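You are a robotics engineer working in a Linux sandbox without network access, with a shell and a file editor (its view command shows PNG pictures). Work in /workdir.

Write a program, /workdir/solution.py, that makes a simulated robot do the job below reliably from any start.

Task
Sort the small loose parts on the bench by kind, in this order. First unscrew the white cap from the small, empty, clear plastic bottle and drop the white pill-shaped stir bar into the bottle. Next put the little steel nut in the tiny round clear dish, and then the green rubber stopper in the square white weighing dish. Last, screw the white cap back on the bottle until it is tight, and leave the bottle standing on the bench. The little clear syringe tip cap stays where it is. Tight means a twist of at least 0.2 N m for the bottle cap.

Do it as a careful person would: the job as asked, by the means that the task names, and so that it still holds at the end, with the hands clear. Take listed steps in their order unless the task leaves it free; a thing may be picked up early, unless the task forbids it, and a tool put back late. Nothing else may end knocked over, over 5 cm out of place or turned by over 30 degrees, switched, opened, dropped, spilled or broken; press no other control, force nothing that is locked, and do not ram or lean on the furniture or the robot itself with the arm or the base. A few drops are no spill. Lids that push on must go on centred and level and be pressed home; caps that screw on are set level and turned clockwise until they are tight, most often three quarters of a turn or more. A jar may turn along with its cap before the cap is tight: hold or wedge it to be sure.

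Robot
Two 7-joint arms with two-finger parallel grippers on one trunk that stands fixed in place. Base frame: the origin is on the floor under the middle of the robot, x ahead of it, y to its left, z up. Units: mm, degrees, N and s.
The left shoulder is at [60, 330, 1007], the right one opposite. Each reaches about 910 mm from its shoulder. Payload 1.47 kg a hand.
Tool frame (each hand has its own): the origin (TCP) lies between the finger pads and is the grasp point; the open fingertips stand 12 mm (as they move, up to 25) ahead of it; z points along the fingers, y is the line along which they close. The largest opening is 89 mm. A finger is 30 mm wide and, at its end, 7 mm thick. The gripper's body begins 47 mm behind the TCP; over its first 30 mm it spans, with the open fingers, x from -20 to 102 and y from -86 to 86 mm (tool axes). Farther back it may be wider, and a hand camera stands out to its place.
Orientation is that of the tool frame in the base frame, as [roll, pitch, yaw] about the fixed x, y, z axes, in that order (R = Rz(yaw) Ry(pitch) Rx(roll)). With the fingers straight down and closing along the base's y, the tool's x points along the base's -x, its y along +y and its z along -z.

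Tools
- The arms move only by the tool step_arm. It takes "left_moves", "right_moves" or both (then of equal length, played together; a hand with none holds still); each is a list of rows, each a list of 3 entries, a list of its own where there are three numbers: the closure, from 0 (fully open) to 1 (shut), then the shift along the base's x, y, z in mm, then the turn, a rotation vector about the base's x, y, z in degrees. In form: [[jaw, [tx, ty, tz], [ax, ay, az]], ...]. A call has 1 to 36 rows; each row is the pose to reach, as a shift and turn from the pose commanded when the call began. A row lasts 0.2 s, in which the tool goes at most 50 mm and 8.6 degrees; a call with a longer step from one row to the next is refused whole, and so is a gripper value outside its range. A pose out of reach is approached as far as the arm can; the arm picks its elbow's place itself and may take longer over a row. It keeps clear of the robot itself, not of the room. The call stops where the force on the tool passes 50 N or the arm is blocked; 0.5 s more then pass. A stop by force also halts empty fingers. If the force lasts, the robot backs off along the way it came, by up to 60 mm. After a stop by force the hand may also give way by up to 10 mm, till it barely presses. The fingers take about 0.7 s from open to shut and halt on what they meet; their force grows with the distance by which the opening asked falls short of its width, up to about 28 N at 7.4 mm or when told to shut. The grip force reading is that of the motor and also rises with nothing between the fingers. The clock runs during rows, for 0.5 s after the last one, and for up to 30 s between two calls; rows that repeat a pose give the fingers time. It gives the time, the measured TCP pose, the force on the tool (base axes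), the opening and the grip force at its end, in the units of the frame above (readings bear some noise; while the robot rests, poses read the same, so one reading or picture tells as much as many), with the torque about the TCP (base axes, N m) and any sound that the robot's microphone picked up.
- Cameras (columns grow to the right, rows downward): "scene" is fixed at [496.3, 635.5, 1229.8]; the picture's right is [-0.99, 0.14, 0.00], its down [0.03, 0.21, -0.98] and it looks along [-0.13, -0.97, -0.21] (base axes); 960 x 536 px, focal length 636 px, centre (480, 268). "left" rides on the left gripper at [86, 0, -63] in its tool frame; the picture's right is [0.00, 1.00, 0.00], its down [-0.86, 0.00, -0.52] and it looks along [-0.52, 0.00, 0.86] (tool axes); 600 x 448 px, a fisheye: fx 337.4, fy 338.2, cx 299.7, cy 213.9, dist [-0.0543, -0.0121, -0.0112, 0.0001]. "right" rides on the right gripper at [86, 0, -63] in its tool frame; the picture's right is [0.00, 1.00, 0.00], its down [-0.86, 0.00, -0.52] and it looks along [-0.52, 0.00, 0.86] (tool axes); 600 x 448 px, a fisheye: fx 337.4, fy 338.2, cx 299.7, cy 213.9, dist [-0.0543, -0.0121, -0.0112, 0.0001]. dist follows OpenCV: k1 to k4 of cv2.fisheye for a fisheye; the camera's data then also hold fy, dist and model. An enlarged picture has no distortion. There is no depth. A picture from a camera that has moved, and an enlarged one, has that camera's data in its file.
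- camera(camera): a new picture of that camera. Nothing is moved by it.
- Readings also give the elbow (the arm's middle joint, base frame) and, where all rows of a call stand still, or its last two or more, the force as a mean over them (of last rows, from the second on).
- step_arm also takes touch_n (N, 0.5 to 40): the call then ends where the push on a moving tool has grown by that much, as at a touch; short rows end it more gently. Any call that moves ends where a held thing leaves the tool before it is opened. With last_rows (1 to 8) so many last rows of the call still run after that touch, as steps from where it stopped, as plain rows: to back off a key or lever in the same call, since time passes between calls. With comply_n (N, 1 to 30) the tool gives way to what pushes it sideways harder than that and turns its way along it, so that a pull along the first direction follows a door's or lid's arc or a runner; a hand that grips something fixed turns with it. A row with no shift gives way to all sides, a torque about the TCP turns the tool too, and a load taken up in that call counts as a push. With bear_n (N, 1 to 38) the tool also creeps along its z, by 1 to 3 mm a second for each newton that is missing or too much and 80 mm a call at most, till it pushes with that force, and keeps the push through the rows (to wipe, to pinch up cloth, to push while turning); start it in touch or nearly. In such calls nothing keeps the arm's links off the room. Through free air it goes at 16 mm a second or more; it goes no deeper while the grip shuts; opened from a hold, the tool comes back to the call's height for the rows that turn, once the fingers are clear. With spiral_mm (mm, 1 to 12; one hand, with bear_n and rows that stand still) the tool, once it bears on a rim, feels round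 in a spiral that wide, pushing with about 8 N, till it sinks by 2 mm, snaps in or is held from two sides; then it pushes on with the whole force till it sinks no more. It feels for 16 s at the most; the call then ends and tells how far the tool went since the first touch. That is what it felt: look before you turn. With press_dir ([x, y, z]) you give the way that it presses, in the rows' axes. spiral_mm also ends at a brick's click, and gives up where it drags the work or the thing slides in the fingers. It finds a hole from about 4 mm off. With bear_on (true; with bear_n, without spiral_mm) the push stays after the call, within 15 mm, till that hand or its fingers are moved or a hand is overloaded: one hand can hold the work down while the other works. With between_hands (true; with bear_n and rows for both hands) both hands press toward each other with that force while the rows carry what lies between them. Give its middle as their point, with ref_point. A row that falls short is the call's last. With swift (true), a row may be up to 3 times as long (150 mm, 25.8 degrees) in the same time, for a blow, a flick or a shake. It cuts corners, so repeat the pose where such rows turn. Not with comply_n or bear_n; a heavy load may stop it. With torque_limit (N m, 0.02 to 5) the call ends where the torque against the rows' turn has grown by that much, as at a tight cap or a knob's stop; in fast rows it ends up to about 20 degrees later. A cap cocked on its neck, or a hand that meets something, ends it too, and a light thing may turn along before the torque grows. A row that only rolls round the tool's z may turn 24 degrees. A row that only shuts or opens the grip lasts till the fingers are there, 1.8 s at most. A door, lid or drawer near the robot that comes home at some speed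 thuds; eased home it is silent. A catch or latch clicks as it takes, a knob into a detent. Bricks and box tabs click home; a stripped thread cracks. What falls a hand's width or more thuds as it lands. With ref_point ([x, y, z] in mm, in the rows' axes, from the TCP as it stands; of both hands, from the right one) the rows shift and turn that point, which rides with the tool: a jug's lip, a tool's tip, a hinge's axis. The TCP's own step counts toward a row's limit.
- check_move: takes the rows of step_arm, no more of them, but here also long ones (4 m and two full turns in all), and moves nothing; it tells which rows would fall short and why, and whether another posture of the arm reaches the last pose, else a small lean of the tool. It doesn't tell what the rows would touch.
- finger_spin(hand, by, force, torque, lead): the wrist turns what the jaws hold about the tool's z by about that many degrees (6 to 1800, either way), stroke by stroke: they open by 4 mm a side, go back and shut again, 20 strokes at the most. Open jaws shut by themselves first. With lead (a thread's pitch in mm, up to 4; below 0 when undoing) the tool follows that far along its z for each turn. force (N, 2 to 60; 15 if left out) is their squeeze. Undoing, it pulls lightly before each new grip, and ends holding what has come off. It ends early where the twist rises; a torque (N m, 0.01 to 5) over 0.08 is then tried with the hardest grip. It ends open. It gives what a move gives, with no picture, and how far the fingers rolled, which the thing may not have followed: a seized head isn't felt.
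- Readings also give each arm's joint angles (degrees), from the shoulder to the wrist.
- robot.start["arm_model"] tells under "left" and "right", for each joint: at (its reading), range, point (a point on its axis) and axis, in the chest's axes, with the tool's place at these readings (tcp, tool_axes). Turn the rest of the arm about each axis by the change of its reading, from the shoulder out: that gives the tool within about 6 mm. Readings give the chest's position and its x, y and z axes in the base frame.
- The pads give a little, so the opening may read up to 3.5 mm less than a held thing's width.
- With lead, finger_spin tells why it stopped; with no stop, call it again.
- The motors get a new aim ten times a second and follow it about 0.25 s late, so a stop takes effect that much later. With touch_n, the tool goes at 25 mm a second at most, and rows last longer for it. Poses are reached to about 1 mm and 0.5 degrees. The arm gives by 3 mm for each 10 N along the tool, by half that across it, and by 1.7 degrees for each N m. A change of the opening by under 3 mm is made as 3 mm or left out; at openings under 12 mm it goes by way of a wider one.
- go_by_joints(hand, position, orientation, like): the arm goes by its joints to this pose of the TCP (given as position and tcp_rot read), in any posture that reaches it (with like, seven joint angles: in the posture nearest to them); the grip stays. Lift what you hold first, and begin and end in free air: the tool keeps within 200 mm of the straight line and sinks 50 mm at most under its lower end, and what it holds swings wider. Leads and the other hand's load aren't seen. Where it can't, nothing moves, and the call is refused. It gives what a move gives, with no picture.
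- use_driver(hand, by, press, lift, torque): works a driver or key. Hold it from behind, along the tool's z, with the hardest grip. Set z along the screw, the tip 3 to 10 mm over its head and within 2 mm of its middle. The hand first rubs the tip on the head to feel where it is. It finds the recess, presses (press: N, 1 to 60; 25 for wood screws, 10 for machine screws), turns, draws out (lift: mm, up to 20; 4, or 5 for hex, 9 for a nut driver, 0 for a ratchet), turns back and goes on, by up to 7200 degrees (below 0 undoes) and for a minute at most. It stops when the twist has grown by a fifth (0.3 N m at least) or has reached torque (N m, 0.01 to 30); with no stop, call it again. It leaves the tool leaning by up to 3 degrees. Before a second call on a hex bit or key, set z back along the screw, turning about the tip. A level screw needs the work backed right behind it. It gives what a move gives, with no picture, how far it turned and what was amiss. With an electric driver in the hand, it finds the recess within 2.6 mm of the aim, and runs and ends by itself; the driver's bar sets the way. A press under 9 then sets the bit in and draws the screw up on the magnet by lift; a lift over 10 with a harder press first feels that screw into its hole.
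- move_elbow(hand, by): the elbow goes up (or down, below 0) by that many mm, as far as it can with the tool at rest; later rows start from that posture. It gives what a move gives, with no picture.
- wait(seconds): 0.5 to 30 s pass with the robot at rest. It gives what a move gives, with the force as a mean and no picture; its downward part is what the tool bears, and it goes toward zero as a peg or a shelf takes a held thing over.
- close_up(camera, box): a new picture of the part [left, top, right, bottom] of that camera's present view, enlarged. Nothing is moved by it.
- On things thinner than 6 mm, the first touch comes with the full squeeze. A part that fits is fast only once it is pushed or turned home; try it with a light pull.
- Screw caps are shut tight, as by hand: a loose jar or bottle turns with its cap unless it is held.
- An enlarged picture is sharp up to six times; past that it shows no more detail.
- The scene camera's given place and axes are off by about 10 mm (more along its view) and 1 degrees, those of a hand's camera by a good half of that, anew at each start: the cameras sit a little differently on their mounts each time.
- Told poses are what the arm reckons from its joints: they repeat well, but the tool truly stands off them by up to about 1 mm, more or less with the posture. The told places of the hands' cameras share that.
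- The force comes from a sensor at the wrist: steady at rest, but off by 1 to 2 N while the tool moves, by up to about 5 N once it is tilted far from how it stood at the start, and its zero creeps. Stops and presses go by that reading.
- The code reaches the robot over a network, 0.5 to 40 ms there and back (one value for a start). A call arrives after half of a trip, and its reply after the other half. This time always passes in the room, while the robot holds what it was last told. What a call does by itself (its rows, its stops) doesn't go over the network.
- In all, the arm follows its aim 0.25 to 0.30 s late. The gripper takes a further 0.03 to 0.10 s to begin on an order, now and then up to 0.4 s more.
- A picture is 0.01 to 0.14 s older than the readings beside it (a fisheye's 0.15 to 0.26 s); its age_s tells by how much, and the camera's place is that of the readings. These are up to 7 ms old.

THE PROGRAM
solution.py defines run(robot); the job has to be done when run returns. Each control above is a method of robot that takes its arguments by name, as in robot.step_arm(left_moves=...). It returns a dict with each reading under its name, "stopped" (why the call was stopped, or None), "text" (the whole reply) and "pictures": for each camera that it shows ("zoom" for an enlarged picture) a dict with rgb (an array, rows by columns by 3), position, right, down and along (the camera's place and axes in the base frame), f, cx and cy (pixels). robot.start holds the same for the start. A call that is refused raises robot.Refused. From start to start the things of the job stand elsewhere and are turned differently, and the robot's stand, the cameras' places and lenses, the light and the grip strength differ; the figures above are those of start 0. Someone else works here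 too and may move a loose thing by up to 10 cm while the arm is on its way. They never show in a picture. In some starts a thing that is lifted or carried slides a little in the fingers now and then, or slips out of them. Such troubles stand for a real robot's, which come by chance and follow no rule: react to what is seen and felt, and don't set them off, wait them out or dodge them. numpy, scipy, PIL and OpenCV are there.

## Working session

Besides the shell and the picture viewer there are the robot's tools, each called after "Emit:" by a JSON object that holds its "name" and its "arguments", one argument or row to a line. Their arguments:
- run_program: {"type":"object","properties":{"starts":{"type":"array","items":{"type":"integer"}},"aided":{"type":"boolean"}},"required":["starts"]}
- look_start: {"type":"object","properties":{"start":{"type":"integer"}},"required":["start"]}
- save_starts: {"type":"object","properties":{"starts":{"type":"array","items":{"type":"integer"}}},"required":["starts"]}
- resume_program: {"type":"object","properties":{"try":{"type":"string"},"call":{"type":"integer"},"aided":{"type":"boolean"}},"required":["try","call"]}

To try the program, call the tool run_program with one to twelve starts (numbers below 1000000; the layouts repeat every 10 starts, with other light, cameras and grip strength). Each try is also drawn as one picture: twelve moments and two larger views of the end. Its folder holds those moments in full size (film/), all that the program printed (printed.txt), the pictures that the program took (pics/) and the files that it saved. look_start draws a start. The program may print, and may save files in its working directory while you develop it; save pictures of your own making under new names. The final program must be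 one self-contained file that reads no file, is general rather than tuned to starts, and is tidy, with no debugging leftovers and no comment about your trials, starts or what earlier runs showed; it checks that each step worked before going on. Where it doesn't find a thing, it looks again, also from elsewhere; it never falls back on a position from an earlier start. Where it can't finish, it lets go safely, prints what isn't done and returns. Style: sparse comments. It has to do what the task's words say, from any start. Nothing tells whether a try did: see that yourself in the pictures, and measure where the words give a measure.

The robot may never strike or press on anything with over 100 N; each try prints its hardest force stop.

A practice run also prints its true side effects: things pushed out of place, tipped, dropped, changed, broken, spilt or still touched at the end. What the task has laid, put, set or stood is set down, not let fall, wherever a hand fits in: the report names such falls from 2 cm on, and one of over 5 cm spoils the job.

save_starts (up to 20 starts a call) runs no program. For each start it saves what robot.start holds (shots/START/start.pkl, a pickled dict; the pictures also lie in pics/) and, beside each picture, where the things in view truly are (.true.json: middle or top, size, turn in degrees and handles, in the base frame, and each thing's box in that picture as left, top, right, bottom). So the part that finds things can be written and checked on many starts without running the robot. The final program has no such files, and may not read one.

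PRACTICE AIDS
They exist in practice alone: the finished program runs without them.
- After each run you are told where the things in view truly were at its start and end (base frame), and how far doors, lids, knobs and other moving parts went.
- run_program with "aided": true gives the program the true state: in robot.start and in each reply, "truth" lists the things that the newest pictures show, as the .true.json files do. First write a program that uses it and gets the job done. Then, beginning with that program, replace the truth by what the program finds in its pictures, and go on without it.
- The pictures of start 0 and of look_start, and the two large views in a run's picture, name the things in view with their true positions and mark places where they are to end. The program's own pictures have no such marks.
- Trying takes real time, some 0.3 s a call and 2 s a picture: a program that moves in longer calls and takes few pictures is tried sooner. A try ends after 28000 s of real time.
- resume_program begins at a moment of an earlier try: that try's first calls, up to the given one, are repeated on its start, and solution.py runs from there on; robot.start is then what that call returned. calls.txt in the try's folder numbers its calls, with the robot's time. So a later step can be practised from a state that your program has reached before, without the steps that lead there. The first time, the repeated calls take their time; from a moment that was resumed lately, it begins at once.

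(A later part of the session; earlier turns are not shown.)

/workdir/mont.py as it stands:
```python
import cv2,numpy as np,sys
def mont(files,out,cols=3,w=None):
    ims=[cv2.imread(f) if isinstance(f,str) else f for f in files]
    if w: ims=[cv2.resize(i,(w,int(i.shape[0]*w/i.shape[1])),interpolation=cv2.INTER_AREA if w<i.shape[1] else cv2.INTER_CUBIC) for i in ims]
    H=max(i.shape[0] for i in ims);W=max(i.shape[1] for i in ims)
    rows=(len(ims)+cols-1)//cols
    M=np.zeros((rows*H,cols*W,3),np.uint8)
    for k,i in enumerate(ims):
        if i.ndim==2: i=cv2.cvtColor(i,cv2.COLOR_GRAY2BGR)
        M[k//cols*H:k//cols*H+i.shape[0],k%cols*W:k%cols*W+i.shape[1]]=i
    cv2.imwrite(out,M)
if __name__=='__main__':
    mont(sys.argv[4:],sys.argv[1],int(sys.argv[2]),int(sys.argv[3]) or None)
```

Emit:
{"name": "run_program", "arguments": {
  "starts": [7,2],
  "aided": true
}}

```text
start 7: the program ran to its end; ended at 226 s after 161 calls; force stops 0; side effects: clear bottle/cap tipped; picture: runs/010_start7/film.png
truly, at the start (base frame, mm): plastic bottle middle [479.0, -129.0, 954.0], turned -168.0 degrees; magnetic stir bar middle [561.0, 181.0, 904.0], turned -129.0 degrees; steel nut middle [494.0, 98.0, 902.0], turned 111.0 degrees; small clear dish middle [523.0, -32.0, 903.0], turned -56.0 degrees; rubber stopper middle [536.0, 42.0, 918.0], turned 129.0 degrees; weighing dish middle [675.0, -142.0, 913.0], turned 106.0 degrees; bottle cap middle [479.0, -129.0, 1002.0], turned -168.0 degrees; tube cap middle [541.0, 310.0, 993.0], turned -110.0 degrees; sample tube middle [541.0, 310.0, 948.0], turned -110.0 degrees; syringe tip cap middle [590.0, 128.0, 908.0], turned -90.0 degrees; glass beaker middle [608.0, 363.0, 945.0],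 turned -115.0 degrees
truly, at the end (base frame, mm): plastic bottle middle [475.0, -130.0, 954.0], turned -171.0 degrees; magnetic stir bar middle [469.0, -123.0, 908.0], turned 132.0 degrees; steel nut middle [524.0, -31.0, 906.0], turned 104.0 degrees; small clear dish middle [523.0, -32.0, 903.0], turned -56.0 degrees; rubber stopper middle [677.0, -141.0, 922.0], turned -82.0 degrees; weighing dish middle [677.0, -142.0, 913.0], turned 106.0 degrees; bottle cap middle [617.0, -156.0, 910.0], turned -119.0 degrees; tweezers arm middle [515.0, -580.0, 905.0], turned to -0.0 degrees (shut 0.0, open 3.0); tweezers middle [515.0, -588.0, 901.0], turned -93.0 degrees; microtube lid middle [762.0, -198.0, 1009.0], turned to -0.0 degrees (shut 0.0, open 130.0); microtube lid middle [763.0, -218.0, 1009.0], turned to -0.0 degrees (shut 0.0, open 130.0); microtube middle [762.0, -198.0, 989.0], turned -12.0 degrees; microtube lid middle [765.0, -238.0, 1009.0], turned to -0.0 degrees (shut 0.0, open 130.0); microtube lid middle [779.0, -197.0, 1009.0], turned to -0.0 degrees (shut 0.0, open 130.0); microtube middle [763.0, -218.0, 989.0], turned -5.0 degrees; microtube lid middle [780.0, -217.0, 1009.0], turned to -0.0 degrees (shut 0.0, open 130.0)
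truly, parts that move: tweezers arm turns from 0 (shut) to 3 (open) degrees: -0 at the start, -0 to -0 on the way, -0 at the end; z key slides from 0 (shut) to 1 (open) mm: -0 at the start, -0 to -0 on the way, -0 at the end; space key slides from 0 (shut) to 1 (open) mm: -0 at the start, -0 to -0 on the way, -0 at the end; s key slides from 0 (shut) to 1 (open) mm: -0 at the start, -0 to -0 on the way, -0 at the end; microtube lid turns from 0 (shut) to 130 (open) degrees: -0 at the start, -0 to -0 on the way, -0 at the end; microtube lid turns from 0 (shut) to 130 (open) degrees: -0 at the start, -0 to -0 on the way, -0 at the end; microtube lid turns from 0 (shut) to 130 (open) degrees: -0 at the start, -0 to -0 on the way, -0 at the end; microtube lid turns from 0 (shut) to 130 (open) degrees: -0 at the start, -0 to -0 on the way, -0 at the end
3] T [-0.15, -0.09, 0.08] gap 33.6 t 184.2  []
       [('bottle', [477.0, -126.0, 954.0], -171.0, 0), ('cap', [482.0, -130.0, 1026.0], 74.0, 7)]
do r [479.7, -127.8, 1044.7] -42 F [3.8, -2.3, 4.5] T [-0.09, -0.09, 0.07] gap 33.9 t 191.8  []
       [('bottle', [477.0, -127.0, 954.0], -171.0, 0), ('cap', [484.0, -131.0, 1026.0], 16.0, 8)]
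do r [479.9, -128.0, 1044.1] -42 F [4.7, -1.9, 5.9] T [-0.1, -0.13, 0.08] gap 33.6 t 198.6  []
       [('bottle', [477.0, -127.0, 954.0], -171.0, 0), ('cap', [486.0, -133.0, 1026.0], -41.0, 7)]
do r [479.3, -126.3, 1041.5] -17 F [-0.2, 0.4, 0.8] T [0.07, 0.0, 0.01] gap 33.9 t 205.4 stopped in row 3 (right hand): the torque grew by the amount asked; the commanded pose is now the measured one []
       [('bottle', [475.0, -130.0, 954.0], -171.0, 0), ('cap', [492.0, -130.0, 1023.0], -69.0, 9)]
tight r [479.8, -125.9, 1041.7] -21 F [1.0, 1.0, 0.6] T [0.07, -0.02, 0.03] gap 33.9 t 206.3  []
       [('bottle', [474.0, -130.0, 954.0], -171.0, 0), ('cap', [492.0, -130.0, 1023.0], -73.0, 9)]
tight r [479.8, -126.3, 1041.9] -25 F [2.0, 1.9, 0.2] T [0.11, -0.08, 0.06] gap 33.9 t 207.3  []
       [('bottle', [474.0, -131.0, 955.0], -171.0, 0), ('cap', [492.0, -131.0, 1023.0], -77.0, 9)]
tight r [479.4, -125.7, 1041.9] -29 F [2.5, 1.9, 0.1] T [0.1, -0.06, 0.07] gap 33.9 t 208.3  []
       [('bottle', [473.0, -131.0, 955.0], -171.0, 0), ('cap', [491.0, -132.0, 1023.0], -81.0, 9)]
tight r [479.8, -125.7, 1041.9] -33 F [2.9, 2.4, 1.0] T [0.12, -0.1, 0.08] gap 33.9 t 209.2  []
       [('bottle', [473.0, -131.0, 955.0], -172.0, 0), ('cap', [491.0, -133.0, 1023.0], -85.0, 9)]
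tight r [480.1, -125.1, 1042.1] -37 F [2.8, 2.3, 0.8] T [0.13, -0.07, 0.07] gap 33.9 t 210.3  []
       [('bottle', [473.0, -131.0, 954.0], -172.0, 0), ('cap', [491.0, -133.0, 1024.0], -89.0, 9)]
tight r [480.4, -125.6, 1042.1] -41 F [3.7, 3.0, 0.6] T [0.14, -0.13, 0.11] gap 33.9 t 211.2  []
       [('bottle', [472.0, -132.0, 954.0], -172.0, 0), ('cap', [490.0, -134.0, 1024.0], -93.0, 9)]
tight r [479.4, -125.9, 1041.5] 14 F [0.1, -0.3, 0.1] T [0.04, 0.02, 0.0] gap 0.0 t 216.3  []
       [('bottle', [475.0, -129.0, 954.0], -171.0, 0), ('cap', [617.0, -156.0, 910.0], -119.0, 180)]
tight r [479.4, -126.2, 1041.6] 10 F [0.1, -0.3, 0.0] T [0.04, 0.01, 0.0] gap 0.0 t 217.3  []
       [('bottle', [475.0, -130.0, 955.0], -171.0, 0), ('cap', [617.0, -156.0, 910.0], -119.0, 180)]
       [('bottle', [475.0, -130.0, 954.0], -171.0, 0), ('cap', [617.0, -156.0, 910.0], -119.0, 180)]

start 2: the program ran to its end; ended at 199 s after 150 calls; force stops 0; side effects: clear bottle/cap tipped; picture: runs/010_start2/film.png
truly, at the start (base frame, mm): plastic bottle middle [604.0, -112.0, 954.0], turned -5.0 degrees; magnetic stir bar middle [439.0, 166.0, 904.0], turned 100.0 degrees; steel nut middle [418.0, 68.0, 902.0], turned -177.0 degrees; small clear dish middle [575.0, 42.0, 903.0], turned 86.0 degrees; rubber stopper middle [574.0, -21.0, 918.0], turned 108.0 degrees; weighing dish middle [581.0, -223.0, 913.0], turned 13.0 degrees; bottle cap middle [604.0, -112.0, 1002.0], turned -5.0 degrees; tube cap middle [491.0, 310.0, 993.0], turned -110.0 degrees; microtube lid middle [712.0, -197.0, 1009.0], turned to -0.0 degrees (shut 0.0, open 130.0); microtube lid middle [714.0, -218.0, 1009.0], turned to -0.0 degrees (shut 0.0, open 130.0); microtube lid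 middle [715.0, -238.0, 1009.0], turned to -0.0 degrees (shut 0.0, open 130.0); microtube middle [712.0, -197.0, 989.0], turned -12.0 degrees; microtube middle [714.0, -218.0, 989.0], turned -5.0 degrees; microtube middle [715.0, -238.0, 989.0], turned 2.0 degrees; microtube middle [729.0, -196.0, 989.0], turned 9.0 degrees; microtube middle [731.0, -217.0, 989.0], turned 16.0 degrees
truly, at the end (base frame, mm): plastic bottle middle [605.0, -112.0, 954.0], turned -3.0 degrees; magnetic stir bar middle [603.0, -109.0, 913.0], turned 18.0 degrees; steel nut middle [575.0, 42.0, 906.0], turned 180.0 degrees; small clear dish middle [575.0, 42.0, 903.0], turned 86.0 degrees; rubber stopper middle [581.0, -224.0, 922.0], turned -101.0 degrees; weighing dish middle [581.0, -223.0, 913.0], turned 13.0 degrees; bottle cap middle [603.0, -116.0, 1025.0], turned 162.0 degrees; microtube lid middle [712.0, -197.0, 1009.0], turned to -0.0 degrees (shut 0.0, open 130.0); microtube lid middle [714.0, -218.0, 1009.0], turned to -0.0 degrees (shut 0.0, open 130.0); microtube middle [712.0, -197.0, 989.0], turned -12.0 degrees; tube fitting middle [757.0, -93.0, 999.0], turned -89.0 degrees; microtube lid middle [746.0, -196.0, 1009.0], turned to -0.0 degrees (shut 0.0, open 130.0); tube fitting middle [757.0, -76.0, 999.0], turned -89.0 degrees; microtube lid middle [715.0, -238.0, 1009.0], turned to -0.0 degrees (shut 0.0, open 130.0); microtube middle [729.0, -196.0, 989.0], turned 9.0 degrees; buffer line middle [791.0, -43.0, 1027.0]
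truly, parts that move: microtube lid turns from 0 (shut) to 130 (open) degrees: -0 at the start, -0 to -0 on the way, -0 at the end; microtube lid turns from 0 (shut) to 130 (open) degrees: -0 at the start, -0 to -0 on the way, -0 at the end; microtube lid turns from 0 (shut) to 130 (open) degrees: -0 at the start, -0 to -0 on the way, -0 at the end; tweezers arm turns from 0 (shut) to 3 (open) degrees: -0 at the start, -0 to -0 on the way, -0 at the end; z key slides from 0 (shut) to 1 (open) mm: -0 at the start, -0 to -0 on the way, -0 at the end; s key slides from 0 (shut) to 1 (open) mm: -0 at the start, -0 to -0 on the way, -0 at the end; space key slides from 0 (shut) to 1 (open) mm: -0 at the start, -0 to -0 on the way, -0 at the end; microtube lid turns from 0 (shut) to 130 (open) degrees: -0 at the start, -0 to -0 on the way, -0 at the end
anded pose now lies on the row's line, as far along as t []
       [('bottle', [603.0, -114.0, 955.0], -4.0, 0), ('cap', [605.0, -114.0, 1044.0], -10.0, 7)]
do r [606.2, -116.8, 1062.3] -46 F [2.6, -3.3, 4.6] T [-0.13, 0.03, 0.07] gap 32.3 t 169.2  []
       [('bottle', [604.0, -112.0, 955.0], -4.0, 0), ('cap', [607.0, -118.0, 1045.0], -71.0, 7)]
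do r [606.4, -117.5, 1061.2] -45 F [2.8, -3.3, 6.1] T [-0.12, 0.04, 0.07] gap 33.3 t 175.3  []
       [('bottle', [603.0, -113.0, 954.0], -4.0, 0), ('cap', [607.0, -119.0, 1045.0], -130.0, 7)]
do r [604.0, -115.3, 1061.0] 7 F [0.3, -0.9, 0.9] T [0.0, 0.01, 0.0] gap 36.5 t 181.4 stopped in row 3 (right hand): the torque grew by the amount asked; the commanded pose is now the measured one []
       [('bottle', [604.0, -112.0, 954.0], -3.0, 0), ('cap', [608.0, -115.0, 1043.0], -137.0, 20)]
tight r [604.1, -115.4, 1061.3] 3 F [0.5, -0.3, 0.3] T [0.02, 0.02, 0.0] gap 36.5 t 182.4  []
       [('bottle', [604.0, -112.0, 955.0], -3.0, 0), ('cap', [608.0, -116.0, 1043.0], -141.0, 20)]
tight r [604.1, -115.0, 1061.4] -1 F [0.5, 0.4, 1.9] T [0.02, -0.03, 0.01] gap 36.5 t 183.3  []
       [('bottle', [604.0, -112.0, 954.0], -3.0, 0), ('cap', [608.0, -115.0, 1043.0], -145.0, 19)]
tight r [604.0, -114.4, 1061.5] -5 F [0.4, 0.1, 2.7] T [0.03, -0.01, 0.04] gap 36.5 t 184.3  []
       [('bottle', [604.0, -112.0, 955.0], -3.0, 0), ('cap', [608.0, -115.0, 1043.0], -149.0, 20)]
tight r [604.1, -114.4, 1061.8] -9 F [0.0, 0.3, 2.8] T [0.01, -0.02, 0.05] gap 36.5 t 185.3  []
       [('bottle', [604.0, -112.0, 955.0], -3.0, 0), ('cap', [608.0, -116.0, 1043.0], -153.0, 20)]
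tight r [604.2, -114.4, 1062.0] -14 F [0.4, 0.5, 2.9] T [0.02, -0.04, 0.07] gap 36.5 t 186.2  []
       [('bottle', [604.0, -112.0, 954.0], -3.0, 0), ('cap', [608.0, -116.0, 1044.0], -157.0, 19)]
tight r [604.3, -114.3, 1062.2] -17 F [0.4, 0.5, 3.9] T [0.03, -0.03, 0.05] gap 36.5 t 187.2  []
       [('bottle', [604.0, -112.0, 954.0], -3.0, 0), ('cap', [608.0, -116.0, 1044.0], -161.0, 19)]
tight r [604.3, -114.3, 1062.5] -21 F [1.4, 2.1, 3.6] T [0.0, -0.06, 0.08] gap 36.5 t 188.2  []
       [('bottle', [604.0, -112.0, 954.0], -4.0, 0), ('cap', [608.0, -116.0, 1044.0], -165.0, 19)]
tight r [604.6, -114.1, 1062.9] -26 F [1.8, 2.3, 4.1] T [0.05, -0.08, 0.06] gap 36.5 t 189.1  []
       [('bottle', [604.0, -113.0, 954.0], -3.0, 0), ('cap', [608.0, -116.0, 1045.0], -169.0, 19)]
       [('bottle', [605.0, -112.0, 954.0], -3.0, 0), ('cap', [603.0, -116.0, 1025.0], 162.0, 97)]
```

```bash
cd /workdir; for s in 7 2; do echo == $s; sed 's/stopped in row \(.\) (\(.*\) hand): the force on the tool changed.*/TOUCH/; s/ \[\]$//' runs/010_start$s/printed.txt | grep -v '^undo\|^tight\|^over\|^lift'| awk 'NR>6 && NR<52' | cut -c1-170 | if [ $s = 2 ]; then tail -n 18; else cat; fi; done; python3 mont.py v/a.png 6 320 runs/010_start7/m*{neck,capheld,barheld,barlow,dropped,inside,dishdone,wdishdone,caplo,above,seated,recap}.png
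```

```text
== 7
       [('bottle', [479.0, -128.0, 955.0], -169.0, 0), ('cap', [479.0, -128.0, 1005.0], 131.0, 0)]
       [('bottle', [480.0, -128.0, 955.0], -169.0, 0), ('cap', [480.0, -128.0, 1005.0], -168.0, 0)]
off r [479.0, -129.3, 1048.9] 18 F [-0.2, 0.0, -0.2] T [0.01, -0.02, -0.01] gap 32.8 t 56.8 
 l [471.1, -126.5, 951.9] -12 F [0.2, -0.5, 0.0] T [0.02, 0.01, 0.07] gap 58.8 t 56.8 
       [('bottle', [480.0, -128.0, 955.0], -169.0, 0), ('cap', [479.0, -129.0, 1030.0], -168.0, 0)]
set r [540.0, -250.0, 929.5] 69 F [-0.1, 0.0, 0.5] T [0.01, -0.02, 0.0] gap 32.8 t 64.2 TOUCH
       [('cap', [540.0, -249.0, 910.0], -116.0, 0)]
unhold l [400.1, 199.9, 1170.2] -90 F [0.2, 0.2, 0.1] T [-0.02, 0.04, 0.0] gap 88.8 t 77.9 
       [('bottle', [480.0, -128.0, 954.0], -169.0, 0)]
down l [554.2, 172.8, 924.8] -129 F [-0.1, 0.2, 0.7] T [0.0, 0.03, 0.0] gap 29.7 t 83.7 TOUCH
grip l [554.2, 172.7, 925.5] -129 F [0.1, 0.2, 0.1] T [-0.02, 0.03, 0.0] gap 8.1 t 85.8 
       [('bar', [561.0, 181.0, 1063.0], -129.0, 0)]
tilt l [471.5, -119.9, 1093.7] -48 F [0.2, -0.5, -0.2] T [0.03, 0.01, 0.01] gap 8.1 t 93.2 
       [('bar', [482.0, -130.0, 1076.0], -48.0, 66)]
in l [472.1, -119.5, 1034.3] -48 F [0.2, -0.5, 0.0] T [0.04, 0.01, 0.01] gap 8.1 t 95.6 
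       [('bar', [482.0, -130.0, 1016.0], -48.0, 66), ('bottle', [480.0, -128.0, 954.0], -169.0, 0)]
open l [472.0, -119.6, 1034.4] -48 F [0.3, -0.4, 0.1] T [0.04, 0.02, 0.0] gap 22.1 t 96.8  ['heard: thud']
       [('bar', [472.0, -120.0, 908.0], 133.0, 174), ('bottle', [479.0, -127.0, 954.0], -169.0, 0)]
down l [493.2, 98.3, 924.7] -128 F [-0.1, 0.3, 0.7] T [0.0, 0.03, -0.01] gap 30.0 t 107.9 TOUCH
grip l [493.4, 98.2, 925.7] -128 F [0.1, 0.1, 0.1] T [-0.02, 0.03, -0.01] gap 10.9 t 110.0 
       [('nut', [495.0, 97.0, 1062.0], 111.0, 0)]
set l [523.4, -32.3, 933.6] -138 F [0.1, 0.1, 0.0] T [-0.02, 0.01, -0.01] gap 10.9 t 116.0 
       [('nut', [524.0, -31.0, 906.0], 104.0, 0), ('dish', [523.0, -32.0, 903.0], -56.0, 0)]
down r [536.1, 42.2, 945.7] 138 F [0.0, -0.1, 0.1] T [0.02, 0.01, 0.01] gap 44.8 t 130.3 
grip r [536.2, 42.2, 945.9] 138 F [0.3, -0.1, 0.3] T [0.04, 0.02, 0.01] gap 24.4 t 131.7 
       [('stopper', [536.0, 42.0, 1057.0], 129.0, 0)]
set r [675.2, -142.1, 949.8] -73 F [0.2, -0.1, 1.2] T [0.01, 0.02, 0.0] gap 24.4 t 142.9 TOUCH
       [('stopper', [675.0, -141.0, 922.0], -82.0, 0), ('dish', [675.0, -142.0, 913.0], 106.0, 0)]
down r [539.8, -249.2, 930.9] 69 F [-0.1, -0.1, 0.2] T [0.02, -0.01, 0.0] gap 50.1 t 154.4 
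grip r [539.7, -249.2, 930.9] 69 F [-0.1, -0.2, 0.3] T [0.04, -0.01, 0.0] gap 32.8 t 156.0 
       [('cap', [540.0, -249.0, 1065.0], -116.0, 0)]
hold l [471.2, -125.5, 1000.0] -12 F [-0.2, -0.2, 4.3] T [0.13, 0.02, 0.09] gap 24.1 t 170.0 TOUCH
above r [477.8, -127.3, 1046.8] 18 F [-0.2, -0.7, 4.2] T [0.01, 0.04, 0.0] gap 32.8 t 174.4 
       [('bottle', [478.0, -127.0, 954.0], -171.0, 0), ('cap', [477.0, -127.0, 1027.0], -168.0, 0)]
seat r [478.2, -127.2, 1047.0] 18 F [0.1, -0.3, 1.3] T [0.02, 0.02, -0.01] gap 32.8 t 175.4 TOUCH
       [('bottle', [478.0, -127.0, 955.0], -171.0, 0), ('cap', [478.0, -127.0, 1027.0], -168.0, 1)]
do r [478.4, -128.2, 1047.1] -42 F [2.2, -2.7, 3.8] T [-0.1, -0.03, 0.05] gap 32.8 t 177.7 
       [('bottle', [478.0, -126.0, 954.0], -171.0, 0), ('cap', [478.0, -128.0, 1027.0], 132.0, 1)]
do r [480.2, -129.1, 1046.2] -42 F [3.8, -3.5, 5.3] T [-0.15, -0.09, 0.08] gap 33.6 t 184.2 
       [('bottle', [477.0, -126.0, 954.0], -171.0, 0), ('cap', [482.0, -130.0, 1026.0], 74.0, 7)]
do r [479.7, -127.8, 1044.7] -42 F [3.8, -2.3, 4.5] T [-0.09, -0.09, 0.07] gap 33.9 t 191.8 
       [('bottle', [477.0, -127.0, 954.0], -171.0, 0), ('cap', [484.0, -131.0, 1026.0], 16.0, 8)]
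do r [479.9, -128.0, 1044.1] -42 F [4.7, -1.9, 5.9] T [-0.1, -0.13, 0.08] gap 33.6 t 198.6 
       [('bottle', [477.0, -127.0, 954.0], -171.0, 0), ('cap', [486.0, -133.0, 1026.0], -41.0, 7)]
do r [479.3, -126.3, 1041.5] -17 F [-0.2, 0.4, 0.8] T [0.07, 0.0, 0.01] gap 33.9 t 205.4 stopped in row 3 (right hand): the torque grew by the amount asked; the commanded
== 2
       [('stopper', [581.0, -224.0, 922.0], -101.0, 0), ('dish', [581.0, -223.0, 913.0], 13.0, 0)]
down r [480.0, -300.3, 931.1] 64 F [0.1, 0.0, -0.1] T [0.0, 0.01, 0.01] gap 49.9 t 148.7 
grip r [479.8, -300.2, 930.9] 64 F [-0.1, -0.1, -0.1] T [0.01, -0.01, 0.01] gap 32.3 t 149.8 
       [('cap', [480.0, -300.0, 1065.0], 40.0, 0)]
hold l [599.9, -112.4, 1019.7] -14 F [-1.8, -0.6, 0.5] T [0.07, 0.04, 0.23] gap 23.0 t 162.2 TOUCH
above r [605.5, -113.8, 1063.1] 15 F [0.1, -0.4, 24.3] T [-0.04, 0.17, 0.04] gap 32.6 t 166.0 
       [('bottle', [604.0, -113.0, 954.0], -4.0, 0), ('cap', [606.0, -114.0, 1044.0], -10.0, 6)]
seat r [605.3, -113.9, 1063.5] 15 F [1.5, -0.1, 1.5] T [0.03, 0.0, -0.02] gap 32.3 t 167.0 TOUCH
       [('bottle', [603.0, -114.0, 955.0], -4.0, 0), ('cap', [605.0, -114.0, 1044.0], -10.0, 7)]
do r [606.2, -116.8, 1062.3] -46 F [2.6, -3.3, 4.6] T [-0.13, 0.03, 0.07] gap 32.3 t 169.2 
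       [('bottle', [604.0, -112.0, 955.0], -4.0, 0), ('cap', [607.0, -118.0, 1045.0], -71.0, 7)]
do r [606.4, -117.5, 1061.2] -45 F [2.8, -3.3, 6.1] T [-0.12, 0.04, 0.07] gap 33.3 t 175.3 
       [('bottle', [603.0, -113.0, 954.0], -4.0, 0), ('cap', [607.0, -119.0, 1045.0], -130.0, 7)]
do r [604.0, -115.3, 1061.0] 7 F [0.3, -0.9, 0.9] T [0.0, 0.01, 0.0] gap 36.5 t 181.4 stopped in row 3 (right hand): the torque grew by the amount asked; the commanded po
       [('bottle', [604.0, -112.0, 954.0], -3.0, 0), ('cap', [608.0, -115.0, 1043.0], -137.0, 20)]
       [('bottle', [604.0, -112.0, 955.0], -3.0, 0), ('cap', [608.0, -116.0, 1043.0], -141.0, 20)]
       [('bottle', [604.0, -112.0, 954.0], -3.0, 0), ('cap', [608.0, -115.0, 1043.0], -145.0, 19)]
       [('bottle', [604.0, -112.0, 955.0], -3.0, 0), ('cap', [608.0, -115.0, 1043.0], -149.0, 20)]
```

View /workdir/v/a.png

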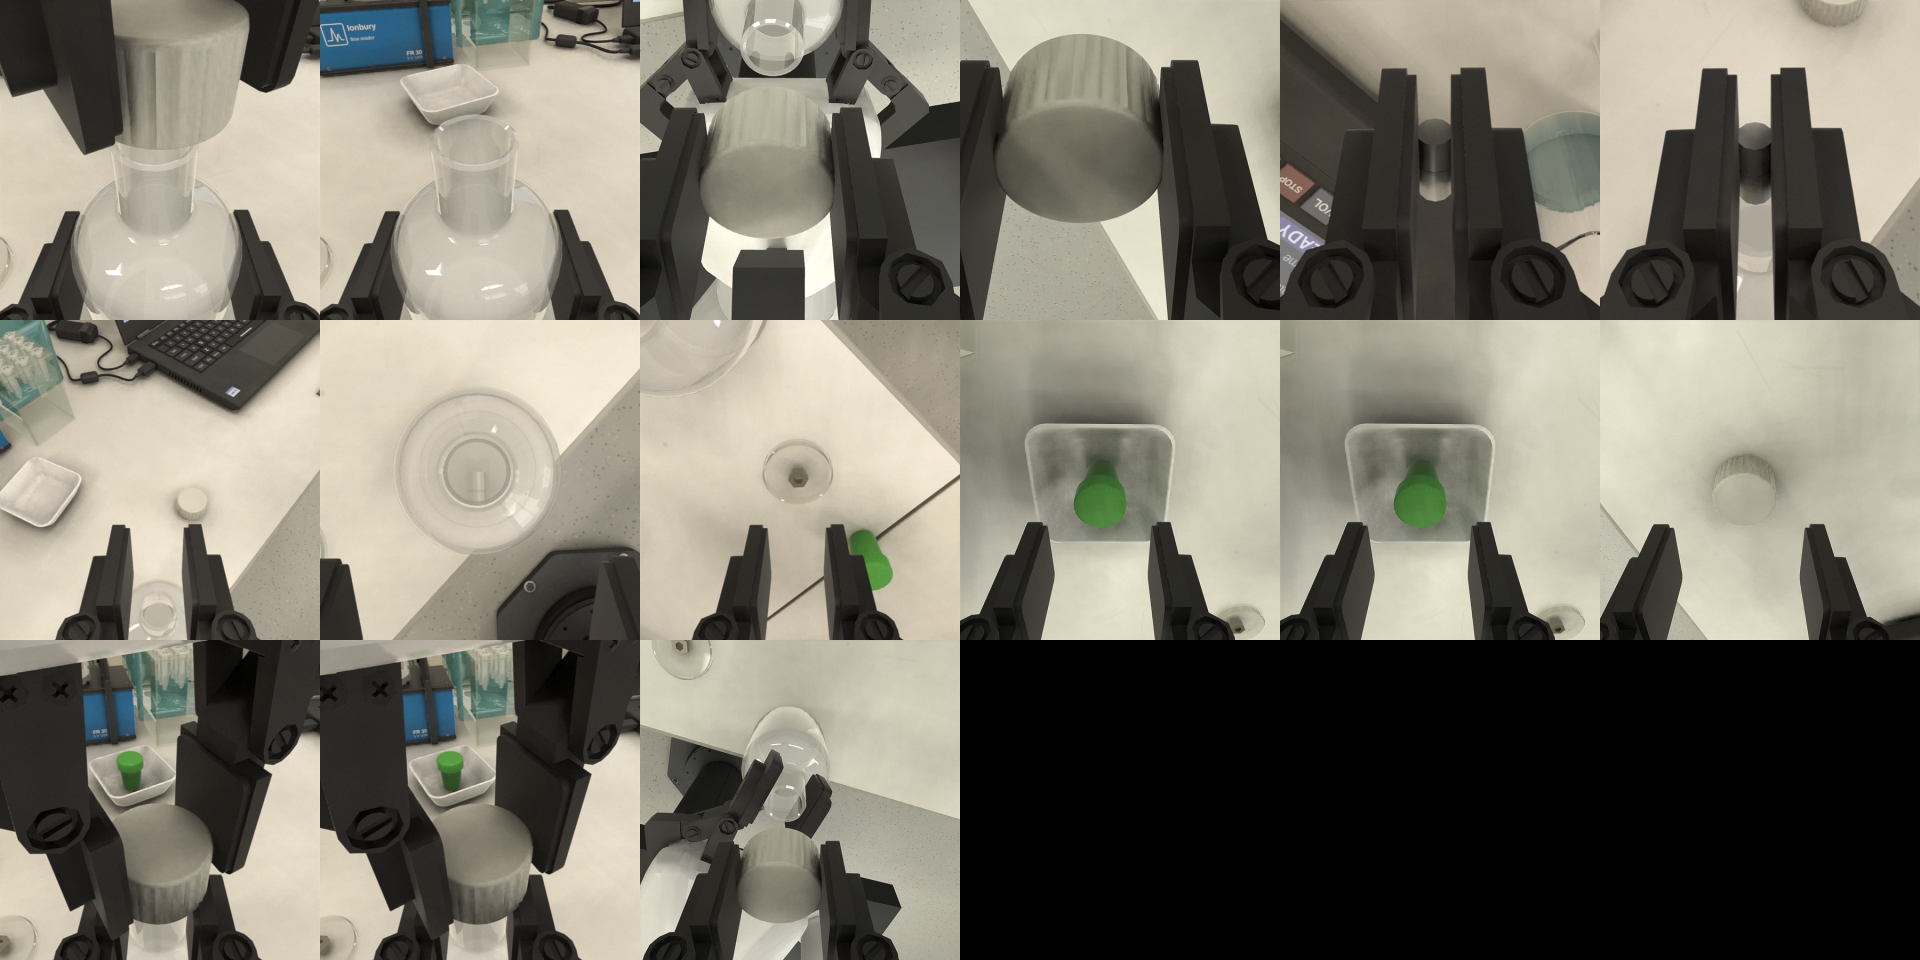

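```bash
cd /workdir; ls; ls src runs; cat src/a_head.py src/b_hand.py
```

```text
base0.py
geo.py
k2.py
kin.py
mont.py
pics
runs
shots
solution.py
src
start0
tr.py
v
runs:
002_start0
003_start0
006_start3
007_start0
008_start7
009_start10
009_start13
009_start24
009_start59
010_start2
010_start7

src:
a_head.py
b_hand.py
x_mech.py
"""Sorts the loose parts on the bench: stir bar into the bottle, nut and stopper into their dishes."""
import warnings

import cv2
import numpy as np
from scipy import ndimage
from scipy.optimize import least_squares
from scipy.spatial.transform import Rotation

BENCH = 900.0
TRAVEL = BENCH + 185
TIP = 25.0
FULL_GAP = 89.0
BOTTLE_HEIGHT, CAPPED_HEIGHT, CAP_HEIGHT = 109.0, 112.0, 21.0
SHOULDER = {"left": np.array([60.0, 330.0]), "right": np.array([60.0, -330.0])}
OTHER = {"left": "right", "right": "left"}
UP = np.array([0.0, 0.0, 1.0])


class Failed(Exception):
    pass


def unit(degrees):
    return np.array([np.cos(np.radians(degrees)), np.sin(np.radians(degrees))])


def bearing(v):
    return float(np.degrees(np.arctan2(v[1], v[0])))


def wrap(degrees, period=360.0):
    return (degrees + period / 2) % period - period / 2


def at(xy, z):
    return np.array([xy[0], xy[1], z], float)


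def turn(rotvec):
    return Rotation.from_rotvec(rotvec, degrees=True).as_matrix()


def rotvec_of(matrix):
    return Rotation.from_matrix(matrix).as_rotvec(degrees=True)


def attitude(azimuth, lean=(0.0, 0.0)):
    """Tool axes with the camera towards `azimuth` and the fingers swung from straight down by `lean` (degrees, in x and y)."""
    x = at(unit(azimuth), 0)
    return turn([lean[1], -lean[0], 0]) @ np.column_stack([x, np.cross(-UP, x), -UP])


def azimuth_and_lean(axes):
    z = axes[:, 2]
    lean = unit(bearing(z)) * np.degrees(np.arctan2(np.hypot(z[0], z[1]), -z[2]))
    return bearing(turn([-lean[1], lean[0], 0]) @ axes[:, 0]), lean


class Hand:
    """One arm, moved in absolute poses."""

    def __init__(self, robot, state, name):
        self.robot, self.state, self.name = robot, state, name
        self.shoulder = SHOULDER[name]
        self.upright_joints = list(self.read("joint angles"))
        self.jaw = 1 - self.gap / FULL_GAP
        self.sync()

    def read(self, key):
        return self.state[f"{self.name}_{key}"]

    @property
    def position(self):
        return np.array(self.read("position"), float)

    @property
    def axes(self):
        return Rotation.from_euler("xyz", self.read("tcp_rot"), degrees=True).as_matrix()

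    @property
    def gap(self):
        return self.read("finger_gap")

    @property
    def force(self):
        return np.array(self.read("wrist_force"), float)

    @property
    def twist(self):
        return self.read("torque")[2]

    def sync(self):
        self.aim, self.aim_axes = self.position, self.axes

    def outward(self, xy):
        return bearing(np.asarray(xy)[:2] - self.shoulder)

    def distance(self, xy):
        return float(np.linalg.norm(np.asarray(xy)[:2] - self.shoulder))

    def path(self, position=None, axes=None, step=45.0):
        """Poses of a straight move; the wrist turns the way that keeps it off its stop."""
        end = self.aim if position is None else np.asarray(position, float)
        az0, lean0 = azimuth_and_lean(self.aim_axes)
        az1, lean1 = azimuth_and_lean(self.aim_axes if axes is None else axes)
        out0, out1 = self.outward(self.aim), self.outward(end)
        spin = wrap(az1 - az0)
        if abs(spin) > 30:
            spin = out1 + wrap(az1 - out1) - out0 - wrap(az0 - out0)
        shift, swing = np.linalg.norm(end - self.aim), np.linalg.norm(lean1 - lean0)
        rolls_only = shift < 0.01 and swing < 0.01 and np.linalg.norm(lean0) < 0.01
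        n = int(np.ceil(max(1, shift / step, (abs(spin) + swing) / (20.0 if rolls_only else 8.2))))
        return [(self.aim + (end - self.aim) * k, attitude(az0 + spin * k, lean0 + (lean1 - lean0) * k))
                for k in np.arange(1, n + 1) / n]

    def rows(self, poses):
        return [[float(self.jaw), (p - self.aim).tolist(), rotvec_of(r @ self.aim_axes.T).tolist()] for p, r in poses]

    def arrived(self, pose, exact):
        self.aim, self.aim_axes = pose
        if not exact or np.linalg.norm(self.aim - self.position) > 4:
            self.sync()

    def move(self, position=None, axes=None, gap=None, step=45.0, settle=1, **options):
        if gap is not None:
            self.jaw = min(1.0, max(0.0, 1 - gap / FULL_GAP))
        poses = self.path(position, axes, step)
        return play({self: poses + poses[-1:] * settle}, **options)

    def shift(self, by, **options):
        return self.move(self.aim + by, **options)

    def set_gap(self, gap):
        self.move(gap=gap, settle=1)

    def change_posture(self, position, axes, like):
        orientation = Rotation.from_matrix(axes).as_euler("xyz", degrees=True).tolist()
        self.state.update(self.robot.go_by_joints(hand=self.name, position=[float(v) for v in position],
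                                                  orientation=orientation, like=[float(v) for v in like]))
        self.sync()


def play(paths, **options):
    """Runs the hands' paths side by side; returns why they were stopped, or None."""
    length = max(len(p) for p in paths.values())
    paths = {hand: p + p[-1:] * (length - len(p)) for hand, p in paths.items()}
    parts = int(np.ceil(length / 20))
    for part in np.array_split(np.arange(length), parts):
        moves = {f"{hand.name}_moves": hand.rows([p[k] for k in part]) for hand, p in paths.items()}
        reply = next(iter(paths)).robot.step_arm(**moves, **options)
        for hand, p in paths.items():
            hand.state.update(reply)
            hand.arrived(p[part[-1]], not reply["stopped"] and not {"bear_n", "comply_n"} & set(options))
        if reply["stopped"]:
            return reply["stopped"]
    return None
```

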